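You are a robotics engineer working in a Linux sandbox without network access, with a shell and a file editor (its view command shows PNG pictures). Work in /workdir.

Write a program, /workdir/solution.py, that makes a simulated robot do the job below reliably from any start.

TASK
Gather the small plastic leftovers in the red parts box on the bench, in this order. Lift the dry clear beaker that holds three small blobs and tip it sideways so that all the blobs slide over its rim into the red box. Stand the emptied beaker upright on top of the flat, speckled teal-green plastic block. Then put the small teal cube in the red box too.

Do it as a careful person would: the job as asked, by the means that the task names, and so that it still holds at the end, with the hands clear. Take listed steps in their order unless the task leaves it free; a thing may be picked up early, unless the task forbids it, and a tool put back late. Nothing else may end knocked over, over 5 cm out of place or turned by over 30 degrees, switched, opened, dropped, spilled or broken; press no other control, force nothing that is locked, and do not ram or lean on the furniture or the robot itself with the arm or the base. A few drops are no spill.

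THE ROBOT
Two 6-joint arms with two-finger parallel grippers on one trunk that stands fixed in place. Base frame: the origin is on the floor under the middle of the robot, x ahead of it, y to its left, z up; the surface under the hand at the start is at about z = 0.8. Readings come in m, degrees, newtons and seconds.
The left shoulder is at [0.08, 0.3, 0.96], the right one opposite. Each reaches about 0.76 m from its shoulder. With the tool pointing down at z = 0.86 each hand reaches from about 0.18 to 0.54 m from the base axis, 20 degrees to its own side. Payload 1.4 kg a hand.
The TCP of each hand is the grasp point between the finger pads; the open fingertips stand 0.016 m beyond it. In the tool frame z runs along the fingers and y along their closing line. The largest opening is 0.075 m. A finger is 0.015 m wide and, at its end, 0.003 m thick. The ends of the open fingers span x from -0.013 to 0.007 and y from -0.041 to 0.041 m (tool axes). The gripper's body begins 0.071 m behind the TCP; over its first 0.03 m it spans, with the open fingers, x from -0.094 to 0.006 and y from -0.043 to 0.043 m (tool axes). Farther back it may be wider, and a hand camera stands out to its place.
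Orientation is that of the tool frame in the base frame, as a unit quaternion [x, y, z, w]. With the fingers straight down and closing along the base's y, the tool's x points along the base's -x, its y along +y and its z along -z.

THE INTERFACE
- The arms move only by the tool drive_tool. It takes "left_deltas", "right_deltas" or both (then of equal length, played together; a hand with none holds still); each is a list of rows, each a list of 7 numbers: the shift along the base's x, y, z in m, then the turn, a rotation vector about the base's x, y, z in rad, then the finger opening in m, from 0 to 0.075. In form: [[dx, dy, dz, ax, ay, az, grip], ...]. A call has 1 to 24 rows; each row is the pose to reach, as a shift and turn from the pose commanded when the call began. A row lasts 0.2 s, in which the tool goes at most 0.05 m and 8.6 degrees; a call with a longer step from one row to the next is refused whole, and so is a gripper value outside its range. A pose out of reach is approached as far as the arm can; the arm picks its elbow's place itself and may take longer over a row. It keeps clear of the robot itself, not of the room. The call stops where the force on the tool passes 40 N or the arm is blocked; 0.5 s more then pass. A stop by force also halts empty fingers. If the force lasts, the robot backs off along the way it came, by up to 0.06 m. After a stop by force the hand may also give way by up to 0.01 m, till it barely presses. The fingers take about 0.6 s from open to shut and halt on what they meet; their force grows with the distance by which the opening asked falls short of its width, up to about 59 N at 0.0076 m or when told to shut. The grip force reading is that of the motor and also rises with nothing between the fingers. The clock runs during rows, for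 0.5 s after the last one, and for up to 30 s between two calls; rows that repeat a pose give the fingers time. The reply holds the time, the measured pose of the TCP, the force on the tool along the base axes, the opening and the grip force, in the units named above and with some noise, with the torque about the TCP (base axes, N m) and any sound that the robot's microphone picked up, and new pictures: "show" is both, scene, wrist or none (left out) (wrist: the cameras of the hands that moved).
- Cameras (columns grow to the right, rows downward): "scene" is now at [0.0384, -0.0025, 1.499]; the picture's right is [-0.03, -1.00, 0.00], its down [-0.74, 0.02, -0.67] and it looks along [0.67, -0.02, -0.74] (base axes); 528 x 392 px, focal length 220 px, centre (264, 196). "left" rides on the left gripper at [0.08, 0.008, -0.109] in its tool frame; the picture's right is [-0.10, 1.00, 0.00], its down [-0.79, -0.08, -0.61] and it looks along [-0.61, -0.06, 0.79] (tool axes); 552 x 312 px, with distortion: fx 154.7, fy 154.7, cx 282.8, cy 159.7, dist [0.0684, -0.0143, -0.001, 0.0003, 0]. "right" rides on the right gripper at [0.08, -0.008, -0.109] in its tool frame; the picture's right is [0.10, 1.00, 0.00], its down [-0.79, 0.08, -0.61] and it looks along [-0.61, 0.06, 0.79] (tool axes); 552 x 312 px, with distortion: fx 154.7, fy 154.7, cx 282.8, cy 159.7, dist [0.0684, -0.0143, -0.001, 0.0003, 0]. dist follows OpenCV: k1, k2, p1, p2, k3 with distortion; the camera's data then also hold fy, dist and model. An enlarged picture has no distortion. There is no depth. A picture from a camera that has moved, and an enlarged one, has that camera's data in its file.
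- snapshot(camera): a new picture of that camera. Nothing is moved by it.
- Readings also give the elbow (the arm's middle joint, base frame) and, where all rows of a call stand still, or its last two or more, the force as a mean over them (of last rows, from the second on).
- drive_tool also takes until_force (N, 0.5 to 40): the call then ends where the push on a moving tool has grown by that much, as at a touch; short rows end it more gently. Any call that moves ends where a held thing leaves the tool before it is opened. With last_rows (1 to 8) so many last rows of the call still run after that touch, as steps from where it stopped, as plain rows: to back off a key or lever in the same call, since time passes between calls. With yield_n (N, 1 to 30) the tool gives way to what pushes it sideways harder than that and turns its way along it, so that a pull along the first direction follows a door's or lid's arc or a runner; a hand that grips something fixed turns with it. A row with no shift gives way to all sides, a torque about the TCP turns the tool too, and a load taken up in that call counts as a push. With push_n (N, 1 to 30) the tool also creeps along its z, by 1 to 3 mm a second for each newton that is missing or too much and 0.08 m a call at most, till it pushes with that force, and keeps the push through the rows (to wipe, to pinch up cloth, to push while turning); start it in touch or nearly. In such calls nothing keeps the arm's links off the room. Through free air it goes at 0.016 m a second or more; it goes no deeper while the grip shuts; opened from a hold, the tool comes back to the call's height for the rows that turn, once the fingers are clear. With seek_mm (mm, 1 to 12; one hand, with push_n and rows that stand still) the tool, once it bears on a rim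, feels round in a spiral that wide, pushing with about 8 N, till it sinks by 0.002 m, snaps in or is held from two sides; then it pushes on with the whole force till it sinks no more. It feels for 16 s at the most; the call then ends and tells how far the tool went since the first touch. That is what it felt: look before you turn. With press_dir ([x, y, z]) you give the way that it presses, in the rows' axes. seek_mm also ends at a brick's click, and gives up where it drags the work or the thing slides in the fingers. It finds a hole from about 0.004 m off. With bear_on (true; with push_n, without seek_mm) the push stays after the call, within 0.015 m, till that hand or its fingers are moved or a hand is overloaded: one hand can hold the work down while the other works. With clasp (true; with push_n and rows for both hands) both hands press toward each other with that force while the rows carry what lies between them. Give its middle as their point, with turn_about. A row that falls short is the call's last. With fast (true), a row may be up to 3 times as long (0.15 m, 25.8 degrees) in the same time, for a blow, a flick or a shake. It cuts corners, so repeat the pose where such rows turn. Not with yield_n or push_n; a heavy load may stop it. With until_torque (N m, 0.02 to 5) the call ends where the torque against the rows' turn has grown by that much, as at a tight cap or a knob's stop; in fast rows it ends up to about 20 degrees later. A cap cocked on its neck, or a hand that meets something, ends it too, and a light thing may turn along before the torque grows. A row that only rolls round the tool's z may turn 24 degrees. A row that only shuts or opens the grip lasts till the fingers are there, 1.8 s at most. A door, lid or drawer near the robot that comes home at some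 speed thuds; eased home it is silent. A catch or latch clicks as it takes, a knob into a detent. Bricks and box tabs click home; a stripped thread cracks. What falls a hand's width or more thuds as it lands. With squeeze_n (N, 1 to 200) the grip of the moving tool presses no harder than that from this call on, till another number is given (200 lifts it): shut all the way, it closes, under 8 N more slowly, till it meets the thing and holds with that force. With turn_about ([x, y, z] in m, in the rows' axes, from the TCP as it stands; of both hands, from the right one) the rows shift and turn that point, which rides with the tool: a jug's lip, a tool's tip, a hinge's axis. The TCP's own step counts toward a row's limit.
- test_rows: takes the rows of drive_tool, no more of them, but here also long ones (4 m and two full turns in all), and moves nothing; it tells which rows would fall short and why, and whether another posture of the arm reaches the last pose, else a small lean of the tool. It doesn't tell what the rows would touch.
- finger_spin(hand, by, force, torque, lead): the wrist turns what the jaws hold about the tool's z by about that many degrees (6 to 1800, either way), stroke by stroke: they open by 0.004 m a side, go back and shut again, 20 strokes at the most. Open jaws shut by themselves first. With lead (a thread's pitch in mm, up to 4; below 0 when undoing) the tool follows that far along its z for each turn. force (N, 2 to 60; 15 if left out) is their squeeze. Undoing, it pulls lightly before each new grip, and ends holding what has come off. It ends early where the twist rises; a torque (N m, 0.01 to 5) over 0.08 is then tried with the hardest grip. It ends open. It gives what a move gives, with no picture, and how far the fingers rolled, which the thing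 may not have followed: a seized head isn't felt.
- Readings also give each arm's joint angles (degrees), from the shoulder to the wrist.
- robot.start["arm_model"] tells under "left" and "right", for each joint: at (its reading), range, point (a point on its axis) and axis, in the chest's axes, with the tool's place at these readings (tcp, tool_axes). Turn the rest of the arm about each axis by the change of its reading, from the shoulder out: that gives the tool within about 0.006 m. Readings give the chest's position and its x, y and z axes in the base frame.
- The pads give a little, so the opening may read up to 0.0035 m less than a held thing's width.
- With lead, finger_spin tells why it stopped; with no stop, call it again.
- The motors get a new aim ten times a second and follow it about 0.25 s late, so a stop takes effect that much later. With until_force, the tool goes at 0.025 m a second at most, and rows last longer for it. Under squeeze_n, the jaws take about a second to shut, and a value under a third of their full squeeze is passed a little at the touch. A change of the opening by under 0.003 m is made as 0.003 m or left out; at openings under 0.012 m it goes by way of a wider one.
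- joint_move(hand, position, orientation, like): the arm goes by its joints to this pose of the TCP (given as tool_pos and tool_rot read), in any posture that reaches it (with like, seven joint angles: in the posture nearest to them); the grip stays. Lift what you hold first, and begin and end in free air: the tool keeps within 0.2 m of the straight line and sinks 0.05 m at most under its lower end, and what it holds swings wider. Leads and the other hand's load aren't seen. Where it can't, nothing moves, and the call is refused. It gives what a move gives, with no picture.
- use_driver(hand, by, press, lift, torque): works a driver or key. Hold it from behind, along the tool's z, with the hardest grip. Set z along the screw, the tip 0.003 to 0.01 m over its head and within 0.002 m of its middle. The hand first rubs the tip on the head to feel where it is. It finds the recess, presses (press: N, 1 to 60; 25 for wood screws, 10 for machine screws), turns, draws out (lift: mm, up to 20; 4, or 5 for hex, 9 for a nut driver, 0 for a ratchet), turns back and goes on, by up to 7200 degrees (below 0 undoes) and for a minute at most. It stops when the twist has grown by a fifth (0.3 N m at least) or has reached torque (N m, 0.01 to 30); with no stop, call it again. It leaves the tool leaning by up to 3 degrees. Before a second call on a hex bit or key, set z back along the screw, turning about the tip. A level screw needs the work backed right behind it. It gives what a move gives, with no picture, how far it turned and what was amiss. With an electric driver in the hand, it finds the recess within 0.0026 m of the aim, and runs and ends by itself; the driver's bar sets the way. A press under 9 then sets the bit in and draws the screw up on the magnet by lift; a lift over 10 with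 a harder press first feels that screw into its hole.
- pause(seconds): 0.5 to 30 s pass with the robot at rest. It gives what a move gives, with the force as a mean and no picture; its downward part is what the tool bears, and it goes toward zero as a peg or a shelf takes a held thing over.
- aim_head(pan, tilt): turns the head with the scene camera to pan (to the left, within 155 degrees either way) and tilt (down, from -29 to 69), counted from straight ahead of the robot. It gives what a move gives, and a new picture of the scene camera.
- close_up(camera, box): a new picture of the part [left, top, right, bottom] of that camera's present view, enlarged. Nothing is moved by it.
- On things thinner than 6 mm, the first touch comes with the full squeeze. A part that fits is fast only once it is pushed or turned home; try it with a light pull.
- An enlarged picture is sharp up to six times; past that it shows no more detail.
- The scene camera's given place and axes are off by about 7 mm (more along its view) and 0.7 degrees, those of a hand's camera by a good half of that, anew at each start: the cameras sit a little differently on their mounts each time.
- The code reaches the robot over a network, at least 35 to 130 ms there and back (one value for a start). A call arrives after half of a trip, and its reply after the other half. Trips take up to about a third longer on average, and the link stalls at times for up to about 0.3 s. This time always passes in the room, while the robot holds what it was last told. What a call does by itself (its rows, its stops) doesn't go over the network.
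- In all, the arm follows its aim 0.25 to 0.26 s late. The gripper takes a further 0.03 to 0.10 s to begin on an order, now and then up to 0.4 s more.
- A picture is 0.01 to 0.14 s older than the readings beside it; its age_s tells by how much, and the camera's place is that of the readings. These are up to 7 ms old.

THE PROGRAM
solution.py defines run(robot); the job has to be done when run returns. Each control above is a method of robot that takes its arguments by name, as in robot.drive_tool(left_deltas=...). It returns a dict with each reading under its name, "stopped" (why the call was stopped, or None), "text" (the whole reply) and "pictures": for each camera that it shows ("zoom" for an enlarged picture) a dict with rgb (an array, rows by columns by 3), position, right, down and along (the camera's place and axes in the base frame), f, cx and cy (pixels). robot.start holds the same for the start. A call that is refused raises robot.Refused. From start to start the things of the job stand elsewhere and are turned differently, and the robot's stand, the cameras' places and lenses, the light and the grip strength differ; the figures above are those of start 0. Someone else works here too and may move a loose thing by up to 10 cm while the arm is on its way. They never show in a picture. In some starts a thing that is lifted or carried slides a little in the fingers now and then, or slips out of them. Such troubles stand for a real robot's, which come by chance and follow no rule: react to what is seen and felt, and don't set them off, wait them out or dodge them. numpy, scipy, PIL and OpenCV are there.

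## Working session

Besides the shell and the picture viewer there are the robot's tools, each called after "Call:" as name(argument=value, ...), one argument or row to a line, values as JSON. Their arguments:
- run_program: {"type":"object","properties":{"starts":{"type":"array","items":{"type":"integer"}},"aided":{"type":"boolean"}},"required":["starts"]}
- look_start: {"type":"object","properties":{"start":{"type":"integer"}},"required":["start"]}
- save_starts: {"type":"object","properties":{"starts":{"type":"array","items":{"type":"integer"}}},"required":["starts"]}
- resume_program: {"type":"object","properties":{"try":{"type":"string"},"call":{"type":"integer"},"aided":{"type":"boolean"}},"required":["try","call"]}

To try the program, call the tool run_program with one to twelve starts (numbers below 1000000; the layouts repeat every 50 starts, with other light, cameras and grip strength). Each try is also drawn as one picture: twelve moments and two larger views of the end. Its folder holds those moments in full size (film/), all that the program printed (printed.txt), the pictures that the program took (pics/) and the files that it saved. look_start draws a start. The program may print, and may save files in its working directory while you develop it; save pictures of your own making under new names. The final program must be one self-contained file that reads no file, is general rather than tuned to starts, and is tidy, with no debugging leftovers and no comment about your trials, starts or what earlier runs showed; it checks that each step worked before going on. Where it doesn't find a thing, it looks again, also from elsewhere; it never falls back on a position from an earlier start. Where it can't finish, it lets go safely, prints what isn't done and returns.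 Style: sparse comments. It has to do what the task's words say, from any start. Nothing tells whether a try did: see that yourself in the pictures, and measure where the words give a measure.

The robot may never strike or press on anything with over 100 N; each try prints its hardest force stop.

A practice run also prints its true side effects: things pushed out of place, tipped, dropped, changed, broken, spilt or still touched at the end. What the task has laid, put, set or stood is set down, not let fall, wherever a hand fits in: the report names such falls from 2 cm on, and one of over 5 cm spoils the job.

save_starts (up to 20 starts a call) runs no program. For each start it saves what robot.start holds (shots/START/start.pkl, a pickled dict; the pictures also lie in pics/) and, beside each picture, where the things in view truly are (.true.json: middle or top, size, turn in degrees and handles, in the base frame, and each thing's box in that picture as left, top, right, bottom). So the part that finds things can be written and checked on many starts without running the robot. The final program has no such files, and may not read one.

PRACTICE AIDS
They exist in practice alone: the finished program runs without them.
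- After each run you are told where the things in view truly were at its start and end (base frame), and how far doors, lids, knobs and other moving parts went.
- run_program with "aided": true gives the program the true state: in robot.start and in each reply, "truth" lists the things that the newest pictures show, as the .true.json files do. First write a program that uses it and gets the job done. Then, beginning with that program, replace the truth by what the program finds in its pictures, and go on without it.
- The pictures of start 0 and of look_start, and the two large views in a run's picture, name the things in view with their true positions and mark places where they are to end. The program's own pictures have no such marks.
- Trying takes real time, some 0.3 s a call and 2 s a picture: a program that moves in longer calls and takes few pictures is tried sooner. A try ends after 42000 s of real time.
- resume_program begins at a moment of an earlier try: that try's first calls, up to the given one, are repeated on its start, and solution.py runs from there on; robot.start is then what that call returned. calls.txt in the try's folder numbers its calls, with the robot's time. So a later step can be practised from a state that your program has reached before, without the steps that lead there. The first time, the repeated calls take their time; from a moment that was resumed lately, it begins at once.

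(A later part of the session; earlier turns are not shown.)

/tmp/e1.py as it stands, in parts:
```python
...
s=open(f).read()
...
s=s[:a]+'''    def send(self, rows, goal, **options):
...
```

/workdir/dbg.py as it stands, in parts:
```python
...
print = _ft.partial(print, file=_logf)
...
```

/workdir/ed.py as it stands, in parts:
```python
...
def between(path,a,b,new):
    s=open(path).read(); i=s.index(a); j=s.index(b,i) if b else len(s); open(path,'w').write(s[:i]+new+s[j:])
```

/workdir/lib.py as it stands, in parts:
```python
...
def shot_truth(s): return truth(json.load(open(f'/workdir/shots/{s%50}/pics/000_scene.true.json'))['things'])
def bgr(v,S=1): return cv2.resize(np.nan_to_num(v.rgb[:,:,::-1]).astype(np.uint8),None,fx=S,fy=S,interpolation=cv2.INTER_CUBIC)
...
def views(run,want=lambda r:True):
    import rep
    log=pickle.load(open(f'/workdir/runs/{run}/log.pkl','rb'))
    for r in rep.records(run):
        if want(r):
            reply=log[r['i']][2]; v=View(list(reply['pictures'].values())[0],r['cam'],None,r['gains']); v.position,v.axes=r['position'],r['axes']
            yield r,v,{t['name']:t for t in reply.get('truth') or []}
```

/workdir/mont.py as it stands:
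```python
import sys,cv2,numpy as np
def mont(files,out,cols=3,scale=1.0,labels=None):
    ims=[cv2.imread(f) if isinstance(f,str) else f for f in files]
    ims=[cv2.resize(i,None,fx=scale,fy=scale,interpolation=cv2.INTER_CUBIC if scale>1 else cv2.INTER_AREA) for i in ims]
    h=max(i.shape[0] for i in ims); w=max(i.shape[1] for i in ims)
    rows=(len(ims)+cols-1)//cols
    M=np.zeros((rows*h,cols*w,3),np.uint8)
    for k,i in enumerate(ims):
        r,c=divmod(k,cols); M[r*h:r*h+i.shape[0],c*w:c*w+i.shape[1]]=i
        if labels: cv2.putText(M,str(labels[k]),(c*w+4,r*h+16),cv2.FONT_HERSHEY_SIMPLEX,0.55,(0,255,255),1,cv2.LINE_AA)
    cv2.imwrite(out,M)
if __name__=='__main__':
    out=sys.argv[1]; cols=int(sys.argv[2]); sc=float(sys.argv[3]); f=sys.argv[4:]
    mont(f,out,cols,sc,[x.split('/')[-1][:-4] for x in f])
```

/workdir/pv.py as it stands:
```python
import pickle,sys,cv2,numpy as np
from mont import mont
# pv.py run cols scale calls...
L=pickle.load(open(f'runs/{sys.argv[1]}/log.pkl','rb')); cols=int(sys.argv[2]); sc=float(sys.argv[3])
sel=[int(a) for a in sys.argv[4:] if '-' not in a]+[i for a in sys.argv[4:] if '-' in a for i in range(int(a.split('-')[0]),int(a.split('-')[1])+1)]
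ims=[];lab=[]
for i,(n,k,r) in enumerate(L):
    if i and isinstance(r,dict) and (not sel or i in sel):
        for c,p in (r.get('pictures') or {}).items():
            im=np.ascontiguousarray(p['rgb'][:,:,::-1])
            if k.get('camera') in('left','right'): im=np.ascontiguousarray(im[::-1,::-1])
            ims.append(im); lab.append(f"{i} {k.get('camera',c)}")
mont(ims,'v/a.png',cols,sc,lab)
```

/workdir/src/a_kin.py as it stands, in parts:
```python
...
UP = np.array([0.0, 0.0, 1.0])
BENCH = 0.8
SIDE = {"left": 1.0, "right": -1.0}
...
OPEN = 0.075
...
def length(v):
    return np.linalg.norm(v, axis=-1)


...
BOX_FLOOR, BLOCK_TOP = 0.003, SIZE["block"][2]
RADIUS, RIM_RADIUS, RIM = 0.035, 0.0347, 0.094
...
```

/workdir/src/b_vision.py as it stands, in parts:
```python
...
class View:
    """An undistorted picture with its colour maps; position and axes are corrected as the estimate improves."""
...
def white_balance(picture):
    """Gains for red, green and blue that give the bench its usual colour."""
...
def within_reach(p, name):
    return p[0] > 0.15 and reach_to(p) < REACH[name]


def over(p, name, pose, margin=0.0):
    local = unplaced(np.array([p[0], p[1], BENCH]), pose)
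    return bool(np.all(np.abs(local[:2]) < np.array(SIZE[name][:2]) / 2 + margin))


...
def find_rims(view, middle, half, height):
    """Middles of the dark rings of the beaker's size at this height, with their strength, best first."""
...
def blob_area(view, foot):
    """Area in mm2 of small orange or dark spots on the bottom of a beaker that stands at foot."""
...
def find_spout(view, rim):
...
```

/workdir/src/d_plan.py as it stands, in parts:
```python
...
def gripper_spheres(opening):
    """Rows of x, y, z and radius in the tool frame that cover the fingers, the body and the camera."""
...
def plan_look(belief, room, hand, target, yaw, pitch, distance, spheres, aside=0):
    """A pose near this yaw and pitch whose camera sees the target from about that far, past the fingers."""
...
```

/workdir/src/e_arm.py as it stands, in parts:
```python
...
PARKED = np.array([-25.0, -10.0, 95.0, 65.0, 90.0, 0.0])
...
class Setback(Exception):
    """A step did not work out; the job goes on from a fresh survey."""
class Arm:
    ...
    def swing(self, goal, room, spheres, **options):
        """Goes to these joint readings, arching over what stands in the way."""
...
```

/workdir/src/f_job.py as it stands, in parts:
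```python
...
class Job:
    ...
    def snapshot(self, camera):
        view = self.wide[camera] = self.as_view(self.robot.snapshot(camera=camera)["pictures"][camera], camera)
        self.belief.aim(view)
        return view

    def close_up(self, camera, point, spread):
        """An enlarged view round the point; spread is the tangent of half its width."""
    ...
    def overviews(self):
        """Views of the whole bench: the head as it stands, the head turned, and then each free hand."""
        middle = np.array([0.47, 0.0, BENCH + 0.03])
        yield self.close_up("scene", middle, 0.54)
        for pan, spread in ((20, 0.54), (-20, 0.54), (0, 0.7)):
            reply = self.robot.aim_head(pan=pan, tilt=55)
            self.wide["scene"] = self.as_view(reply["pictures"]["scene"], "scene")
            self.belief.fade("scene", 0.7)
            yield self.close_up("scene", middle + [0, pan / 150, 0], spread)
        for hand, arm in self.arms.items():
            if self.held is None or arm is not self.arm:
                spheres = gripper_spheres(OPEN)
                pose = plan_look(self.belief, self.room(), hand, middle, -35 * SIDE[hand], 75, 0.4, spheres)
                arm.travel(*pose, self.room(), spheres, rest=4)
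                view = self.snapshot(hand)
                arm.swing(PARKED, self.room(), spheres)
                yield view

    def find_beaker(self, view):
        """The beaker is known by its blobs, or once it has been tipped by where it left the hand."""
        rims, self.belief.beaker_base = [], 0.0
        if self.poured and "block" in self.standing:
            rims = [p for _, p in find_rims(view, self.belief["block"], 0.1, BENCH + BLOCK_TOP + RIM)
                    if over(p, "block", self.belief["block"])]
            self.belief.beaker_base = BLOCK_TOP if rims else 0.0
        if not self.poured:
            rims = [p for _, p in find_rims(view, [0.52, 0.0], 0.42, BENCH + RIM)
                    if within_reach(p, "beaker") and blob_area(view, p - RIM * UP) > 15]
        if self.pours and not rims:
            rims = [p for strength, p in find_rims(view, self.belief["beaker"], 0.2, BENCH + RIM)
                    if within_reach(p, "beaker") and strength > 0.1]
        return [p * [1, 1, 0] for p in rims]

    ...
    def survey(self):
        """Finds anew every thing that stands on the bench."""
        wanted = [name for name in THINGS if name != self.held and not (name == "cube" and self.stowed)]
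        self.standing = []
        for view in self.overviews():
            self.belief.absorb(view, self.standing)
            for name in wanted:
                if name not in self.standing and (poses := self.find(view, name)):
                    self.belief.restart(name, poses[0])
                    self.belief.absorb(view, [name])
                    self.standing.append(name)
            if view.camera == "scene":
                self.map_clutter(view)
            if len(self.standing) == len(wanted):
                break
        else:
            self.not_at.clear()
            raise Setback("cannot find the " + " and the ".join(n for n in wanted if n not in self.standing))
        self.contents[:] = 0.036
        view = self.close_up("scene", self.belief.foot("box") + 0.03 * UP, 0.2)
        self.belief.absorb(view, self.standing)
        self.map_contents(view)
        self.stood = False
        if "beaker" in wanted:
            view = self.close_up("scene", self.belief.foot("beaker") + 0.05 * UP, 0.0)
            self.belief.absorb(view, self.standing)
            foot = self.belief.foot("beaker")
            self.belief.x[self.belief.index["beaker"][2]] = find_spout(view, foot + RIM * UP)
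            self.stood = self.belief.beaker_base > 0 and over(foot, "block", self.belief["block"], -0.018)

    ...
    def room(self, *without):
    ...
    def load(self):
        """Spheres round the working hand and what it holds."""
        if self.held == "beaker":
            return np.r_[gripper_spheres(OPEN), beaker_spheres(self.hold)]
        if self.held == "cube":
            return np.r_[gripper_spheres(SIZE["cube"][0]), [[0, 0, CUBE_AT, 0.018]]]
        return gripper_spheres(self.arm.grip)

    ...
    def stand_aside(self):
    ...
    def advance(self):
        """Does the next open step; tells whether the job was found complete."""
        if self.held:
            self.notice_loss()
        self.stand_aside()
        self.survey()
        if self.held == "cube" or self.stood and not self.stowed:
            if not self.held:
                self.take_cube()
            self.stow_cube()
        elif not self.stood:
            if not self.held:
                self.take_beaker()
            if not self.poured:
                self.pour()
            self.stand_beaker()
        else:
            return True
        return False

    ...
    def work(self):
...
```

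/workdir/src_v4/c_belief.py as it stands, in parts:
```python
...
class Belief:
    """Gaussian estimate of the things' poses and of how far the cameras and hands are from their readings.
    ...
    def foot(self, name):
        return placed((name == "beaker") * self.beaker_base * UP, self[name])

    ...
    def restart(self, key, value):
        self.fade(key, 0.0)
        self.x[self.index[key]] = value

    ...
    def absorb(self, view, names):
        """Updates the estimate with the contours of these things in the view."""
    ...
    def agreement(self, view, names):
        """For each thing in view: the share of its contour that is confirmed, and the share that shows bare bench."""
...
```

View /workdir/v/a.png

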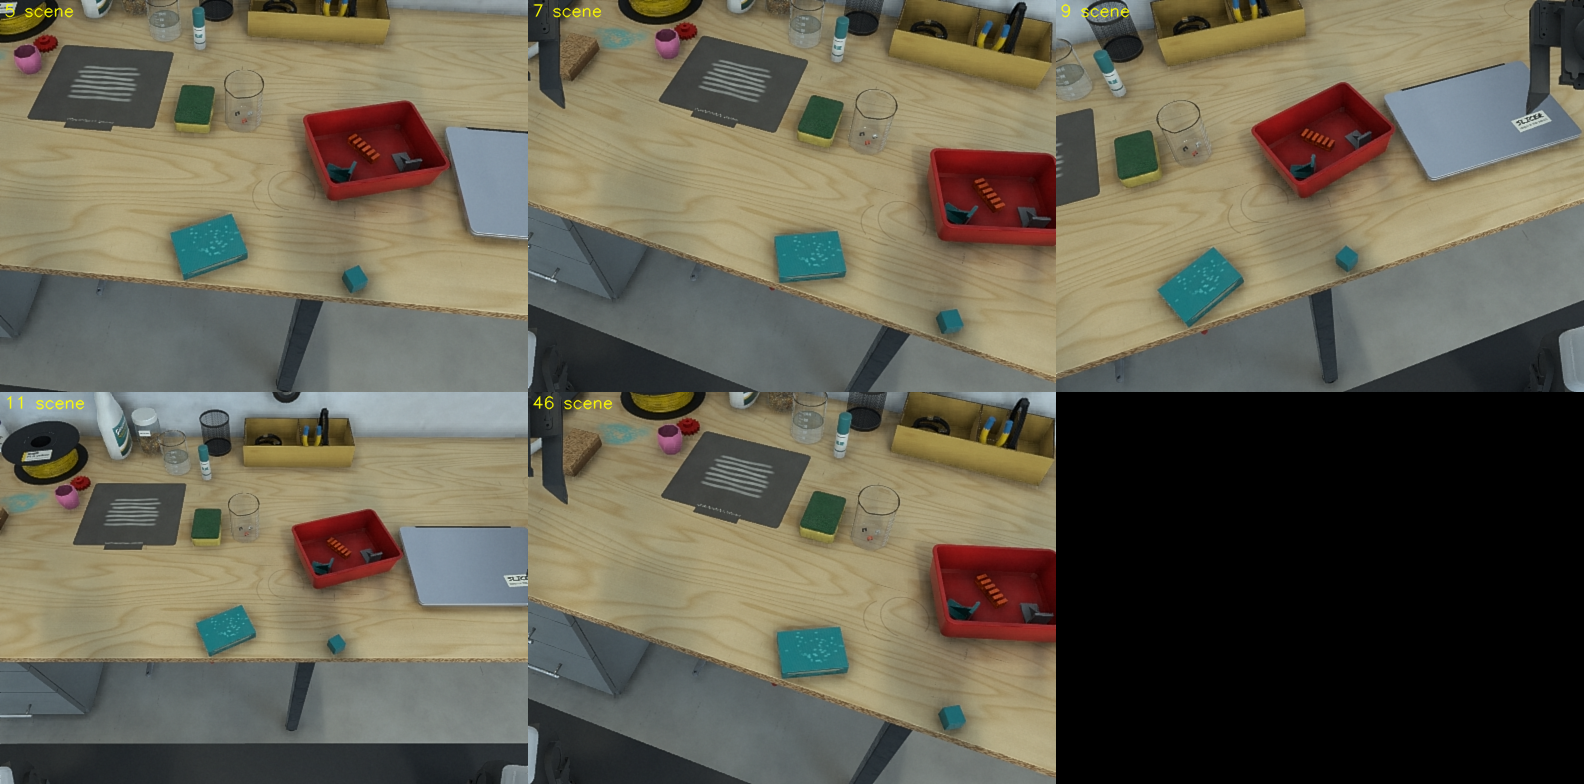

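```bash
cd /workdir && export OMP_NUM_THREADS=1 OPENBLAS_NUM_THREADS=1; cat > t45.py <<'E'
# blob area in the fully enlarged beaker picture of the first survey
from lib import *
import re
res=[];ims=[]
for d in sorted(sum([glob.glob(f'runs/{a}') for a in sys.argv[1:]],[])):
    run=d[5:]; s=int(run.split('start')[1]); t=shot_truth(s)['beaker']
    if not os.path.exists(d+'/log.pkl'): continue
    txt=open(d+'/log.txt').read()
    last=int(re.findall(r'#(\d+)',txt.split('== take_beaker')[0])[-1])
    L=pickle.load(open(d+'/log.pkl','rb'))
    g=white_balance(L[0][2]['pictures']['scene'])
    pic=L[last][2].get('pictures',{}).get('zoom')
    if pic is None: continue
    v=View(pic,'scene',None,g)
    rims=find_rims(v,t,0.06,BENCH+RIM)
    if not rims: res.append((s,None)); continue
    a=blob_area(v,rims[0][1]-RIM*UP); res.append((s,round(float(rims[0][0]),2),round(a)))
    ims.append((a,bgr(v)[60:330,150:380],s))
print(sorted(res,key=lambda r:r[-1] or 0))
ims.sort(key=lambda x:x[0]); mont([i[1] for i in ims[:6]],'v/a.png',6,1,[str(i[2]) for i in ims[:6]])
E
python t45.py '030_start*' '029_start*' '028_start*' '025_start*' '024_start*' '023_start*' '022_start*' '021_start*' '020_start*'
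```

```text
[(24, 0.4, 110), (81, 0.34, 111), (56, 0.38, 111), (20, 0.39, 112), (19, 0.39, 116), (58, 0.42, 116), (61, 0.4, 116), (39, 0.38, 117), (59, 0.36, 118), (60, 0.38, 119), (60, 0.38, 119), (38, 0.42, 120), (63, 0.4, 120), (26, 0.36, 121), (88, 0.32, 122), (78, 0.36, 122), (86, 0.41, 122), (21, 0.41, 124), (78, 0.36, 124), (62, 0.38, 125), (35, 0.4, 126), (83, 0.41, 126), (62, 0.38, 127), (23, 0.38, 128), (37, 0.41, 128), (65, 0.4, 129), (18, 0.41, 130), (29, 0.32, 130), (66, 0.42, 130), (34, 0.31, 131), (18, 0.41, 131), (52, 0.39, 132), (82, 0.39, 133), (53, 0.39, 133), (17, 0.42, 134), (27, 0.41, 134), (27, 0.41, 134), (27, 0.41, 135), (82, 0.39, 135), (77, 0.41, 137), (132, 0.41, 138), (55, 0.39, 140), (2, 0.41, 142), (25, 0.39, 143), (25, 0.39, 143), (57, 0.38, 144), (67, 0.4, 144), (50, 0.4, 150), (110, 0.3, 154), (51, 0.37, 157), (54, 0.28, 163), (54, 0.28, 164), (14, 0.35, 167), (22, 0.4, 168), (64, 0.4, 179), (30, 0.39, 184)]
```

View /workdir/v/a.png

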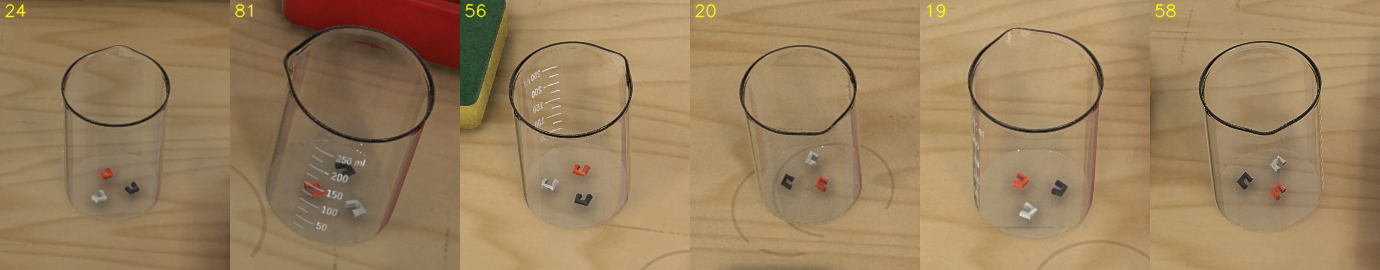

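```bash
cd /workdir && cat ed.py && python - <<'E'
import re
p='src/f_job.py'; s=open(p).read()
def sub(a,b):
    global s
    assert s.count(a)==1,(s.count(a),a); s=s.replace(a,b)
sub('''                view = self.snapshot(hand)
                arm.swing(PARKED, self.room(), spheres)
                yield view

''','''                yield self.close_up(hand, middle, 1.0)
                self.stand_aside()

    def shows_blobs(self, camera, foot):
        return 30 < blob_area(self.close_up(camera, foot, 0.0), foot) < 300

''')
sub('''        rims, self.belief.beaker_base = [], 0.0
''','''        def on_bench(middle, half):
            return [p for strength, p in find_rims(view, middle, half, BENCH + RIM)
                    if strength > 0.1 and within_reach(p, "beaker")]

        rims, self.belief.beaker_base = [], 0.0
''')
sub('''            rims = [p for _, p in find_rims(view, [0.52, 0.0], 0.42, BENCH + RIM)
                    if within_reach(p, "beaker") and blob_area(view, p - RIM * UP) > 15]
''','''            rims = [p for p in on_bench([0.52, 0.0], 0.42)[:4] if self.shows_blobs(view.camera, p - RIM * UP)]
''')
sub('''            rims = [p for strength, p in find_rims(view, self.belief["beaker"], 0.2, BENCH + RIM)
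                    if within_reach(p, "beaker") and strength > 0.1]
''','''            rims = on_bench(self.belief["beaker"], 0.2)
''')
sub('''        self.contents[:] = 0.036
        view = self.close_up("scene", self.belief.foot("box")''','''        self.stand_aside()
        self.contents[:] = 0.036
        view = self.close_up("scene", self.belief.foot("box")''')
open(p,'w').write(s)
E
sed -n 48,125p src/f_job.py
```

```text
def sub(path, old, new, n=1):
    s=open(path).read(); assert s.count(old)>=1,(path,old[:60]); open(path,'w').write(s.replace(old,new) if n==0 else s.replace(old,new,n))
def between(path,a,b,new):
    s=open(path).read(); i=s.index(a); j=s.index(b,i) if b else len(s); open(path,'w').write(s[:i]+new+s[j:])
        view = self.as_view(reply["pictures"]["zoom"], camera)
        self.belief.aim(view)
        return view

    def overviews(self):
        """Views of the whole bench: the head as it stands, the head turned, and then each free hand."""
        middle = np.array([0.47, 0.0, BENCH + 0.03])
        yield self.close_up("scene", middle, 0.54)
        for pan, spread in ((20, 0.54), (-20, 0.54), (0, 0.7)):
            reply = self.robot.aim_head(pan=pan, tilt=55)
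            self.wide["scene"] = self.as_view(reply["pictures"]["scene"], "scene")
            self.belief.fade("scene", 0.7)
            yield self.close_up("scene", middle + [0, pan / 150, 0], spread)
        for hand, arm in self.arms.items():
            if self.held is None or arm is not self.arm:
                spheres = gripper_spheres(OPEN)
                pose = plan_look(self.belief, self.room(), hand, middle, -35 * SIDE[hand], 75, 0.4, spheres)
                arm.travel(*pose, self.room(), spheres, rest=4)
                yield self.close_up(hand, middle, 1.0)
                self.stand_aside()

    def shows_blobs(self, camera, foot):
        return 30 < blob_area(self.close_up(camera, foot, 0.0), foot) < 300

    def find_beaker(self, view):
        """The beaker is known by its blobs, or once it has been tipped by where it left the hand."""
        def on_bench(middle, half):
            return [p for strength, p in find_rims(view, middle, half, BENCH + RIM)
                    if strength > 0.1 and within_reach(p, "beaker")]

        rims, self.belief.beaker_base = [], 0.0
        if self.poured and "block" in self.standing:
            rims = [p for _, p in find_rims(view, self.belief["block"], 0.1, BENCH + BLOCK_TOP + RIM)
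                    if over(p, "block", self.belief["block"])]
            self.belief.beaker_base = BLOCK_TOP if rims else 0.0
        if not self.poured:
            rims = [p for p in on_bench([0.52, 0.0], 0.42)[:4] if self.shows_blobs(view.camera, p - RIM * UP)]
        if self.pours and not rims:
            rims = on_bench(self.belief["beaker"], 0.2)
        return [p * [1, 1, 0] for p in rims]

    def find(self, view, name):
        poses = self.find_beaker(view) if name == "beaker" else find_solids(view, name)
        if name == "cube":
            for other in ("box", "block"):
                poses = [p for p in poses if other in self.standing and not over(p, other, self.belief[other], 0.005)]
        return [p for p in poses if sum(length(p[:2] - place) < 0.025 for place in self.not_at[name]) < 2]

    def survey(self):
        """Finds anew every thing that stands on the bench."""
        wanted = [name for name in THINGS if name != self.held and not (name == "cube" and self.stowed)]
        self.standing = []
        for view in self.overviews():
            self.belief.absorb(view, self.standing)
            for name in wanted:
                if name not in self.standing and (poses := self.find(view, name)):
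                    self.belief.restart(name, poses[0])
                    self.belief.absorb(view, [name])
                    self.standing.append(name)
            if view.camera == "scene":
                self.map_clutter(view)
            if len(self.standing) == len(wanted):
                break
        else:
            self.not_at.clear()
            raise Setback("cannot find the " + " and the ".join(n for n in wanted if n not in self.standing))
        self.stand_aside()
        self.contents[:] = 0.036
        view = self.close_up("scene", self.belief.foot("box") + 0.03 * UP, 0.2)
        self.belief.absorb(view, self.standing)
        self.map_contents(view)
        self.stood = False
        if "beaker" in wanted:
            view = self.close_up("scene", self.belief.foot("beaker") + 0.05 * UP, 0.0)
            self.belief.absorb(view, self.standing)
            foot = self.belief.foot("beaker")
            self.belief.x[self.belief.index["beaker"][2]] = find_spout(view, foot + RIM * UP)
            self.stood = self.belief.beaker_base > 0 and over(foot, "block", self.belief["block"], -0.018)
```

```bash
cd /workdir && export OMP_NUM_THREADS=1 OPENBLAS_NUM_THREADS=1; cat > t46.py <<'E'
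# confirmed share of the rim in the survey's beaker close-ups; and false rims over the empty block
from lib import *
import re,rep
out=[];false=[]
for d in sorted(sum([glob.glob(f'runs/{a}') for a in sys.argv[1:]],[])):
    run=d[5:]; txt=open(d+'/log.txt').read()
    idx=[int(m) for m in re.findall(r"#(\d+) close_up\n  survey .*'beaker'",txt)]
    for r,v,T in views(run,lambda r:r['i'] in idx or r['i']==5):
        if r['i']==5:
            t=shot_truth(int(run.split('start')[1]))
            f=[round(float(s),2) for s,p in find_rims(v,t['block'],0.1,BENCH+BLOCK_TOP+RIM) if over(p,'block',t['block'])]
            if f: false.append((run,f))
            continue
        b=Belief(); v.given=v.position,v.axes; b.beaker_base=r['base']
        for n,p in r['things'].items(): b.restart(n,p)
        b.absorb(v,list(r['things']))
        out.append(round(float(b.agreement(v,['beaker'])['beaker'].confirmed),2))
print(sorted(out)); print(false)
E
timeout 550 python t46.py '030_start*' '029_start*'
```

```text
[0.05, 0.07, 0.1, 0.12, 0.14, 0.19, 0.31, 0.74, 0.83, 0.83, 0.88, 0.88, 0.88, 0.88, 0.88, 0.9, 0.9, 0.9, 0.9, 0.9, 0.9, 0.9, 0.9, 0.9, 0.9, 0.9, 0.9, 0.9, 0.93, 0.93, 0.93, 0.93, 0.93, 0.93, 0.93, 0.93, 0.93, 0.93, 0.93, 0.93, 0.93, 0.93, 0.93, 0.93, 0.93, 0.93, 0.93, 0.93, 0.93, 0.93, 0.93, 0.93, 0.95, 0.95, 0.95, 0.95, 0.95, 0.95, 0.95, 0.98, 0.98, 0.98, 0.98, 0.98, 1.0, 1.0, 1.0, 1.0, 1.0, 1.0]
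[]
```

```bash
cd /workdir && export OMP_NUM_THREADS=1 OPENBLAS_NUM_THREADS=1; cat > t46.py <<'E'
# replay: confirmed share of the rim in the survey's beaker close-ups
from lib import *
import re,rep
for d in sorted(sum([glob.glob(f'runs/{a}') for a in sys.argv[1:]],[])):
    run=d[5:]; ns,rb=rep.load(run); J=ns['Job']; out=[]
    g=J.survey; c=J.close_up; last=[None]
    def cu(job,*a): last[0]=c(job,*a); return last[0]
    def sv(job):
        g(job)
        if 'beaker' in job.standing:
            T={t['name']:t for t in rb.log[rb.i][2]['truth']}
            v=last[0]; rims=find_rims(v,job.belief['beaker'],0.06,BENCH+RIM+job.belief.beaker_base)
            out.append((round(float(job.belief.agreement(v,['beaker'])['beaker'].confirmed),2),round(float(1e3*length(rims[0][1][:2]-job.belief['beaker'][:2]))),round(float(rims[0][0]),2)))
    J.survey=sv; J.close_up=cu
    try: J(rb).work()
    except KeyboardInterrupt: pass
    print(run,out,flush=True)
E
timeout 570 python t46.py '030_start*'
```

```text
030_start50 [(1.0, 1, 0.41), (0.95, 1, 0.36), (0.93, 1, 0.36)]
030_start52 [(1.0, 1, 0.4), (1.0, 1, 0.41), (1.0, 1, 0.41), (1.0, 1, 0.41)]
030_start53 [(1.0, 1, 0.4), (0.9, 1, 0.4), (0.93, 1, 0.4)]
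030_start54 [(0.86, 1, 0.34), (1.0, 1, 0.34), (1.0, 1, 0.35)]
030_start55 [(1.0, 1, 0.4), (1.0, 1, 0.41), (1.0, 1, 0.41)]
030_start62 [(1.0, 1, 0.38), (1.0, 1, 0.35), (1.0, 1, 0.35)]
030_start64 [(1.0, 1, 0.4), (0.95, 1, 0.33), (0.95, 0, 0.33)]
030_start65 [(1.0, 1, 0.4), (1.0, 1, 0.41), (1.0, 1, 0.41)]
030_start66 [(0.93, 1, 0.41), (1.0, 1, 0.41), (1.0, 1, 0.41)]
030_start67 [(1.0, 1, 0.42), (0.98, 1, 0.4), (1.0, 1, 0.41)]
```

```bash
cd /workdir && grep -n "shows_blobs" src/f_job.py && python - <<'E'
from ed import *
p='src/f_job.py'
s=open(p).read()
if 'def inspect_beaker' not in s:
    between(p,'''        self.stood = False
        if "beaker" in wanted:''','''    def map_clutter''','''        self.stood = False
        if "beaker" in wanted:
            self.inspect_beaker()

    def inspect_beaker(self):
        view = self.close_up("scene", self.belief.foot("beaker") + 0.05 * UP, 0.0)
        self.belief.absorb(view, self.standing)
        shares = self.belief.agreement(view, ["beaker"])
        if not shares or shares["beaker"].confirmed < 0.4:
            raise Setback("the beaker's rim does not show from close by")
        foot = self.belief.foot("beaker")
        self.belief.x[self.belief.index["beaker"][2]] = find_spout(view, foot + RIM * UP)
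        self.stood = self.belief.beaker_base > 0 and over(foot, "block", self.belief["block"], -0.018)

''')
E
sed -n 94,132p src/f_job.py
cat > x4.py <<'E'


_find = Job.find
def _hand_only(self, view, name):
    if view.camera == "scene" and name in ("beaker", "cube") and not self.pours:
        return []
    return _find(self, view, name)
Job.find = _hand_only
E
./build.sh x4.py
```

```text
69:    def shows_blobs(self, camera, foot):
84:            rims = [p for p in on_bench([0.52, 0.0], 0.42)[:4] if self.shows_blobs(view.camera, p - RIM * UP)]
        return [p for p in poses if sum(length(p[:2] - place) < 0.025 for place in self.not_at[name]) < 2]

    def survey(self):
        """Finds anew every thing that stands on the bench."""
        wanted = [name for name in THINGS if name != self.held and not (name == "cube" and self.stowed)]
        self.standing = []
        for view in self.overviews():
            self.belief.absorb(view, self.standing)
            for name in wanted:
                if name not in self.standing and (poses := self.find(view, name)):
                    self.belief.restart(name, poses[0])
                    self.belief.absorb(view, [name])
                    self.standing.append(name)
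            if view.camera == "scene":
                self.map_clutter(view)
            if len(self.standing) == len(wanted):
                break
        else:
            self.not_at.clear()
            raise Setback("cannot find the " + " and the ".join(n for n in wanted if n not in self.standing))
        self.stand_aside()
        self.contents[:] = 0.036
        view = self.close_up("scene", self.belief.foot("box") + 0.03 * UP, 0.2)
        self.belief.absorb(view, self.standing)
        self.map_contents(view)
        self.stood = False
        if "beaker" in wanted:
            self.inspect_beaker()

    def inspect_beaker(self):
        view = self.close_up("scene", self.belief.foot("beaker") + 0.05 * UP, 0.0)
        self.belief.absorb(view, self.standing)
        shares = self.belief.agreement(view, ["beaker"])
        if not shares or shares["beaker"].confirmed < 0.4:
            raise Setback("the beaker's rim does not show from close by")
        foot = self.belief.foot("beaker")
        self.belief.x[self.belief.index["beaker"][2]] = find_spout(view, foot + RIM * UP)
        self.stood = self.belief.beaker_base > 0 and over(foot, "block", self.belief["block"], -0.018)

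1548 solution.py
```

Call:
run_program(
  starts=[65,68],
  aided=true,
)

```text
start 65: the program ran to its end; ended at 255 s after 134 calls; force stops 0; side effects: none; picture: runs/031_start65/film.png
truly, at the start (base frame, m): lab beaker middle [0.654, 0.04, 0.847], turned -18.0 degrees; red parts box middle [0.578, -0.185, 0.83], turned 17.0 degrees; printed block middle [0.385, 0.069, 0.811], turned -64.0 degrees; test cube middle [0.353, -0.147, 0.812], turned -61.0 degrees; printed bracket middle [0.576, -0.248, 0.821], turned 17.0 degrees; printed bracket middle [0.542, -0.133, 0.821], turned 67.0 degrees; cable comb middle [0.597, -0.179, 0.811], turned 42.0 degrees; laptop lid middle [0.554, -0.486, 0.813], turned to -0.0 degrees (shut 0.0, open 125.0); laptop middle [0.554, -0.486, 0.805], turned -90.0 degrees; sponge middle [0.66, 0.13, 0.816]; used print sheet middle [0.718, 0.325, 0.801], turned -90.0 degrees; printed pot middle [0.755, 0.49, 0.822], turned -90.0 degrees
truly, at the end (base frame, m): lab beaker middle [0.383, 0.068, 0.869], turned 5.0 degrees; red parts box middle [0.578, -0.185, 0.83], turned 17.0 degrees; printed block middle [0.385, 0.069, 0.811], turned -64.0 degrees; test cube middle [0.6, -0.127, 0.815], turned -63.0 degrees; laptop lid middle [0.554, -0.486, 0.813], turned to -0.0 degrees (shut 0.0, open 125.0); laptop middle [0.554, -0.486, 0.805], turned -90.0 degrees; printed bracket middle [0.576, -0.248, 0.821], turned 17.0 degrees; printed bracket middle [0.542, -0.133, 0.821], turned 67.0 degrees; cable comb middle [0.598, -0.179, 0.811], turned 41.0 degrees
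truly, parts that move: laptop lid turns from 0 (shut) to 125 (open) degrees: -0 at the start, -0 to -0 on the way, -0 at the end; pliers handle turns from 0 (shut) to 28 (open) degrees: 0 at the start, 0 to 0 on the way, 0 at the end
Setback: cannot find the beaker | Setback: the cube is not where it was

start 68: the program ran to its end; ended at 235 s after 130 calls; force stops 0; side effects: none; picture: runs/031_start68/film.png
truly, at the start (base frame, m): lab beaker middle [0.653, -0.02, 0.847], turned 5.0 degrees; red parts box middle [0.643, -0.21, 0.83], turned -179.0 degrees; printed block middle [0.489, 0.156, 0.811], turned -100.0 degrees; test cube middle [0.341, -0.174, 0.812], turned 35.0 degrees; laptop lid middle [0.504, -0.486, 0.813], turned to -0.0 degrees (shut 0.0, open 125.0); laptop middle [0.504, -0.486, 0.805], turned -90.0 degrees; cable comb middle [0.623, -0.21, 0.811], turned -154.0 degrees; sponge middle [0.61, 0.13, 0.816]; printed bracket middle [0.664, -0.27, 0.821], turned -129.0 degrees; used print sheet middle [0.668, 0.325, 0.801], turned -90.0 degrees; printed bracket middle [0.662, -0.15, 0.821], turned -179.0 degrees; printed pot middle [0.705, 0.49, 0.822], turned -90.0 degrees; sanding block middle [0.61, 0.665, 0.815], turned 0.0 degrees; printed gear middle [0.778, 0.485, 0.81], turned -90.0 degrees; glue stick middle [0.81, 0.15, 0.848], turned -90.0 degrees
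truly, at the end (base frame, m): lab beaker middle [0.498, 0.165, 0.869], turned 25.0 degrees; red parts box middle [0.644, -0.21, 0.83], turned -179.0 degrees; printed block middle [0.489, 0.156, 0.811], turned -100.0 degrees; test cube middle [0.692, -0.208, 0.815], turned 5.0 degrees; laptop lid middle [0.504, -0.486, 0.813], turned to -0.0 degrees (shut 0.0, open 125.0); laptop middle [0.504, -0.486, 0.805], turned -90.0 degrees; cable comb middle [0.623, -0.21, 0.811], turned -154.0 degrees
truly, parts that move: laptop lid turns from 0 (shut) to 125 (open) degrees: -0 at the start, -0 to -0 on the way, -0 at the end; pliers handle turns from 0 (shut) to 28 (open) degrees: 0 at the start, 0 to 0 on the way, 0 at the end
Setback: cannot find the beaker | Setback: the cube is not where it was
```

```bash
cd /workdir && export OMP_NUM_THREADS=1 OPENBLAS_NUM_THREADS=1; (python t46.py '029_start*' '028_start*' '025_start*' '024_start*' '023_start*' '022_start*' '021_start*' '020_start*' > /tmp/t46.out 2>&1 &) ; for d in runs/031_*; do echo $d; grep -n -E "Setback|survey|==|aim_head|Error" $d/log.txt | cut -c1-200 | head -20; done
```

```text
runs/031_start65
6:#6 aim_head
8:#8 aim_head
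10:#10 aim_head
18:Setback: cannot find the beaker
20:#19 aim_head
22:#21 aim_head
24:#23 aim_head
36:  survey {'box': [0.567, -0.183, 16.656], 'block': [0.376, 0.071, 115.629], 'cube': [0.344, -0.148, 28.516], 'beaker': [0.647, 0.041, 162.0]} 0.0 False
37:== take_beaker
71:== pour
103:== stand_beaker
133:  survey {'box': [0.566, -0.184, 16.618], 'block': [0.375, 0.069, 115.483], 'cube': [0.343, -0.148, 29.525], 'beaker': [0.376, 0.069, 186.0]} 0.022 True
134:== take_cube
149:Setback: the cube is not where it was
157:  survey {'box': [0.566, -0.184, 16.597], 'block': [0.374, 0.069, 115.449], 'cube': [0.404, -0.222, 30.688], 'beaker': [0.376, 0.069, 183.0]} 0.022 True
158:== take_cube
176:== stow_cube
203:  survey {'box': [0.566, -0.184, 16.533], 'block': [0.374, 0.069, 115.503], 'beaker': [0.376, 0.069, 186.0]} 0.022 True
runs/031_start68
6:#6 aim_head
8:#8 aim_head
10:#10 aim_head
18:Setback: cannot find the beaker
20:#19 aim_head
22:#21 aim_head
24:#23 aim_head
36:  survey {'box': [0.638, -0.213, 1.03], 'block': [0.485, 0.155, 80.204], 'cube': [0.334, -0.174, 34.923], 'beaker': [0.652, -0.023, 183.0]} 0.0 False
37:== take_beaker
69:== pour
92:== stand_beaker
124:  survey {'box': [0.635, -0.214, 0.993], 'block': [0.483, 0.155, 80.323], 'cube': [0.333, -0.177, 36.849], 'beaker': [0.495, 0.164, 204.0]} 0.022 True
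125:== take_cube
140:Setback: the cube is not where it was
148:  survey {'box': [0.634, -0.215, 0.917], 'block': [0.482, 0.154, 80.244], 'cube': [0.374, -0.109, 36.724], 'beaker': [0.494, 0.163, 204.0]} 0.022 True
149:== take_cube
167:== stow_cube
195:  survey {'box': [0.633, -0.216, 0.905], 'block': [0.482, 0.153, 80.29], 'beaker': [0.493, 0.162, 204.0]} 0.022 True
```

```bash
cd /workdir && sed -n 92,124p runs/031_start68/log.txt | cut -c1-190; cat /tmp/t46.out | awk '{print}' | python -c "
import sys,re
v=[]
for l in sys.stdin:
    s=[float(x) for x in re.findall(r'\(([\d.]+),',l)]
    if s: v.append((min(s),l.split()[0]))
    else: print(l[:150].strip())
print(len(v),sorted(v)[:8])"; python pv.py 031_start68 2 1 13 16 26 29 30
```

```text
== stand_beaker
#65 t135.1 r n14 d[-115.4  371.5   -8. ] p[0.5243, 0.0393, 0.9895] q[36 40 56 40 89  4] F[6.1, 5.6, 0.7] gap 0.0685 28.3 
#66 snapshot
  glass [ 0.7  0.1 -0.1] tilt 19.6 clarity 0.67
  hold [-0.6 -0.  62.1] 30.7
  agree {'box': [1.0, 0.0, 14.0], 'block': [1.0, 0.0, 44.0]} J [ 0.   1.3 -0.9  4.1  2.6 -1.9] L [-0.2 -0.2  0.4 -0.6  1.4 -1.6]
#67 t137.5 r n7 d[-43.1 124.3 -11. ] p[0.481, 0.1598, 0.9738] q[47 38 77  2 88  3] F[4.0, 4.1, -1.1] gap 0.0685 28.8 
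#68 t139.7 r n8 d[  0.5   2.5 -42. ] p[0.4808, 0.1613, 0.953] q[47 38 82 -5 88  2] F[0.8, -0.3, 0.8] gap 0.0685 28.6 
#69 snapshot
  glass [-1.  -0.4 -0.1] tilt 1.6 clarity 0.66
  hold [ 0.3  0.  62.2] 31.4
  agree {'block': [0.65, 0.0, 23.0]} J [ 0.   0.8 -0.1  3.7  2.5 -1.9] L [-0.4 -0.1  0.3 -2.2 -2.6 -0. ]
#70 t142.5 r n9 d[  5.9   9.8 -30.1] p[0.4829, 0.1693, 0.9141] q[47 44 81 -7 88  2] F[-3.3, -5.0, -1.3] gap 0.0685 28.8 
#71 t143.8 r n4 d[ 3.4  0.1 19.4] p[0.4867, 0.1705, 0.923] q[47 43 80 -7 88  2] F[0.6, -0.3, -2.0] gap 0.0685 28.1 
  settled [1.9 0.2 2.4] side -1.3 [ 0.2 -0.3 -0.2]
#72 t145.4 r n5 d[ -0.6  -0.7 -20.7] p[0.4877, 0.1729, 0.9229] q[47 44 80 -8 88  3] F[0.6, 0.2, 0.6] gap 0.0685 28.9 
#73 t146.3 r n2 d[ 0.  0. -4.] p[0.4873, 0.1719, 0.9159] q[47 44 80 -9 88  3] F[0.4, 0.1, 1.2] gap 0.0685 28.4 
#74 t147.3 r n2 d[ 0.  0. -4.] p[0.4874, 0.1729, 0.9125] q[47 44 80 -9 88  3] F[1.3, 0.4, 1.6] gap 0.0685 28.4 
#75 t148.2 r n2 d[ 0.  0. -4.] p[0.4878, 0.1734, 0.9113] q[ 47  45  81 -10  88   3] F[0.3, 0.8, 1.2] gap 0.0685 28.3 
#76 t149.2 r n2 d[ 0.  0. -4.] p[0.4894, 0.1738, 0.9115] q[ 47  45  81 -11  88   3] F[-0.6, -1.5, 1.6] gap 0.0685 28.2 
#77 snapshot
  glass [0.6 0.1 0.2] tilt 0.4 clarity 0.68
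  hold [-0.2 -0.  61.9] 29.9
#78 t151.2 r n5 d[0. 0. 0.] p[0.4895, 0.1746, 0.9124] q[ 47  45  81 -11  88   3] F[-0.8, -0.1, 1.2] gap 0.0749 0.0 
#79 t154.8 r n15 d[-21.4 -22.1  17.4] p[0.4689, 0.1529, 0.9121] q[ 47  39  92 -15  88   3] F[4.2, 3.9, -1.9] gap 0.0749 0.1 
#80 t157.2 r n9 d[-30.8 -34.5  24.4] p[0.4391, 0.1195, 0.94] q[ 47  27 103 -15  88   3] F[2.1, 2.8, -3.0] gap 0.0749 0.0 
#81 t158.8 r n5 d[ 0.6  0.6 66.5] p[0.4379, 0.1191, 1.001] q[47 22 96 -4 88  3] F[-2.4, -2.8, -2.9] gap 0.0749 0.1 
#82 t163.0 r n18 d[-115.3 -543.2   67.4] p[0.3245, -0.4248, 1.0807] q[-25 -11  94  66  90   0] F[1.1, -0.3, 0.6] gap 0.0749 0.1 
#83 close_up
#84 close_up
#85 close_up
  agree {'beaker': [0.86, 0.0, 42.0]} J  L 
  survey {'box': [0.635, -0.214, 0.993], 'block': [0.483, 0.155, 80.323], 'cube': [0.333, -0.177, 36.849], 'beaker': [0.495, 0.164, 204.0]} 0.022 True
Traceback (most recent call last):
File "/workdir/t46.py", line 5, in <module>
run=d[5:]; ns,rb=rep.load(run); J=ns['Job']; out=[]
~~~~~~~~^^^^^
File "/workdir/rep.py", line 18, in load
return ns,Replay(pickle.load(open(f'/workdir/runs/{run}/log.pkl','rb')))
~~~~^^^^^^^^^^^^^^^^^^^^^^^^^^^^^^^^^^^^^
FileNotFoundError: [Errno 2] No such file or directory: '/workdir/runs/020_start32/log.pkl'
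0 []
```

View /workdir/v/a.png

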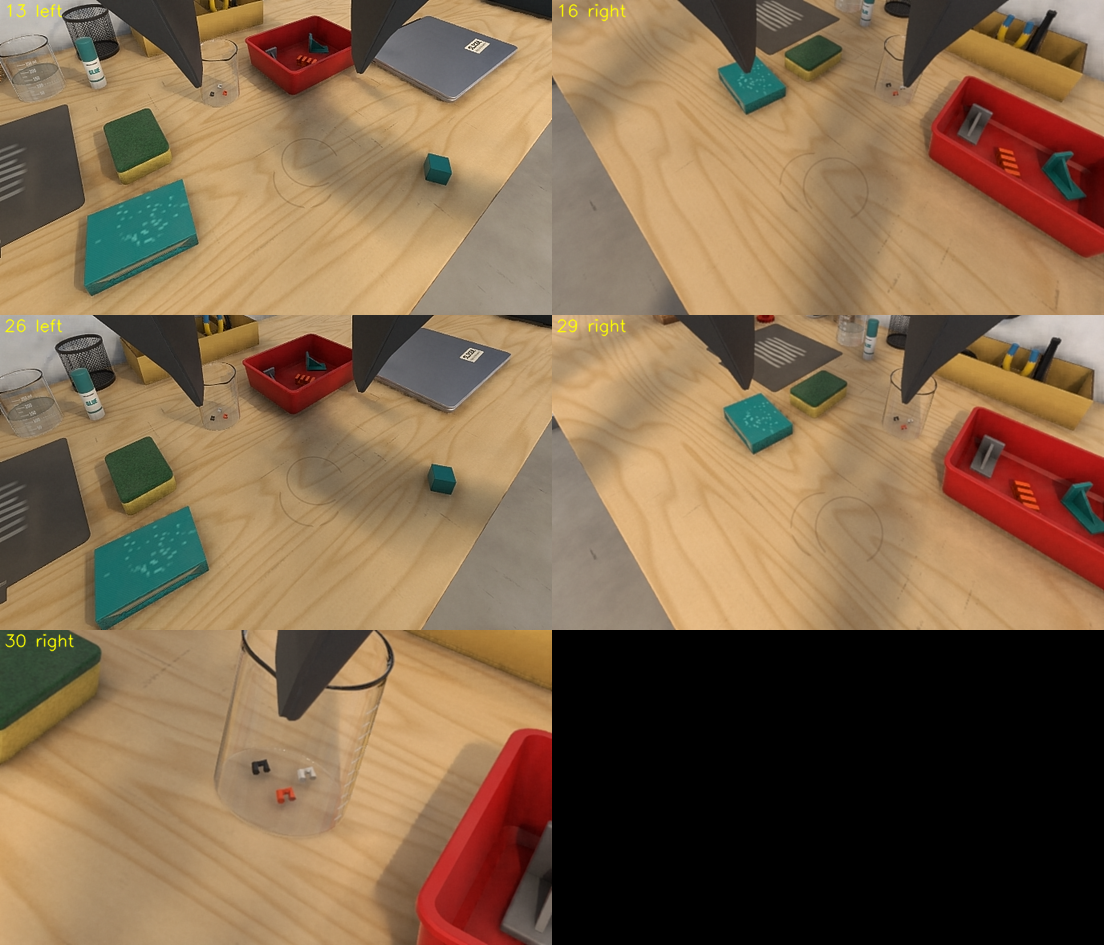

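```bash
cd /workdir && export OMP_NUM_THREADS=1 OPENBLAS_NUM_THREADS=1; python - <<'E'
from ed import *
sub('src/f_job.py','''                spheres = gripper_spheres(OPEN)
                pose = plan_look(self.belief, self.room(), hand, middle, -35 * SIDE[hand], 75, 0.4, spheres)
''','''                spheres, ahead = gripper_spheres(OPEN), middle + [0.1, 0, 0.03]
                pose = plan_look(self.belief, self.room(), hand, ahead, -30 * SIDE[hand], 68, 0.4, spheres)
''')
sub('src/f_job.py','yield self.close_up(hand, middle, 1.0)','yield self.close_up(hand, ahead, 1.0)')
sub('t46.py',"    run=d[5:]; ns","    if not os.path.exists(d+'/log.pkl'): continue\n    run=d[5:]; ns")
E
(python t46.py '029_start*' '028_start*' '025_start*' '024_start*' '023_start*' '022_start*' '021_start*' > /tmp/t46.out 2>&1 &); ./build.sh x4.py; awk 'length>120{print FILENAME": "FNR": "length}' src/*.py
```

```text
1548 solution.py
src/d_plan.py: 159: 121
src/d_plan.py: 189: 121
src/d_plan.py: 196: 121
src/f_job.py: 352: 121
```

Call:
run_program(
  starts=[69,70],
  aided=true,
)

```text
start 69: the program ran to its end; ended at 184 s after 95 calls; force stops 0; side effects: none; picture: runs/032_start69/film.png
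truly, at the start (base frame, m): lab beaker middle [0.581, -0.019, 0.847], turned -162.0 degrees; red parts box middle [0.606, -0.19, 0.83], turned 99.0 degrees; printed block middle [0.458, 0.162, 0.811], turned 102.0 degrees; test cube middle [0.455, -0.197, 0.812], turned -86.0 degrees; printed bracket middle [0.55, -0.219, 0.821], turned 149.0 degrees; laptop lid middle [0.554, -0.486, 0.813], turned to -0.0 degrees (shut 0.0, open 125.0); laptop middle [0.554, -0.486, 0.805], turned -90.0 degrees; cable comb middle [0.603, -0.17, 0.811], turned 124.0 degrees; printed bracket middle [0.668, -0.201, 0.821], turned 99.0 degrees; sponge middle [0.66, 0.13, 0.816]; used print sheet middle [0.718, 0.325, 0.801], turned -90.0 degrees; printed pot middle [0.755, 0.49, 0.822], turned -90.0 degrees
truly, at the end (base frame, m): lab beaker middle [0.457, 0.16, 0.869], turned -141.0 degrees; red parts box middle [0.606, -0.189, 0.83], turned 98.0 degrees; printed block middle [0.458, 0.162, 0.811], turned 102.0 degrees; test cube middle [0.548, -0.165, 0.819], turned -64.0 degrees; laptop lid middle [0.554, -0.486, 0.813], turned to -0.0 degrees (shut 0.0, open 125.0); laptop middle [0.554, -0.486, 0.805], turned -90.0 degrees; printed bracket middle [0.549, -0.217, 0.821], turned 149.0 degrees; cable comb middle [0.604, -0.169, 0.811], turned 121.0 degrees
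truly, parts that move: laptop lid turns from 0 (shut) to 125 (open) degrees: -0 at the start, -0 to -0 on the way, -0 at the end; pliers handle turns from 0 (shut) to 28 (open) degrees: 0 at the start, 0 to 0 on the way, 0 at the end

start 70: the program ran to its end; ended at 192 s after 100 calls; force stops 0; side effects: none; picture: runs/032_start70/film.png
truly, at the start (base frame, m): lab beaker middle [0.556, 0.109, 0.847], turned 28.0 degrees; red parts box middle [0.595, -0.077, 0.83], turned -88.0 degrees; printed block middle [0.425, 0.118, 0.811], turned -178.0 degrees; test cube middle [0.465, -0.064, 0.812], turned -14.0 degrees; laptop lid middle [0.604, -0.336, 0.813], turned to -0.0 degrees (shut 0.0, open 125.0); laptop middle [0.604, -0.336, 0.805], turned -90.0 degrees; printed bracket middle [0.534, -0.059, 0.821], turned -88.0 degrees; cable comb middle [0.596, -0.097, 0.811], turned -63.0 degrees; sponge middle [0.71, 0.28, 0.816]; printed bracket middle [0.654, -0.055, 0.821], turned -38.0 degrees; used print sheet middle [0.768, 0.475, 0.801], turned -90.0 degrees
truly, at the end (base frame, m): lab beaker middle [0.425, 0.118, 0.869], turned 35.0 degrees; red parts box middle [0.595, -0.077, 0.83], turned -88.0 degrees; printed block middle [0.425, 0.118, 0.811], turned -178.0 degrees; test cube middle [0.554, -0.103, 0.815], turned -22.0 degrees; laptop lid middle [0.604, -0.336, 0.813], turned to -0.0 degrees (shut 0.0, open 125.0); laptop middle [0.604, -0.336, 0.805], turned -90.0 degrees
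truly, parts that move: laptop lid turns from 0 (shut) to 125 (open) degrees: -0 at the start, -0 to -0 on the way, -0 at the end; pliers handle turns from 0 (shut) to 28 (open) degrees: 0 at the start, 0 to 0 on the way, 0 at the end
```

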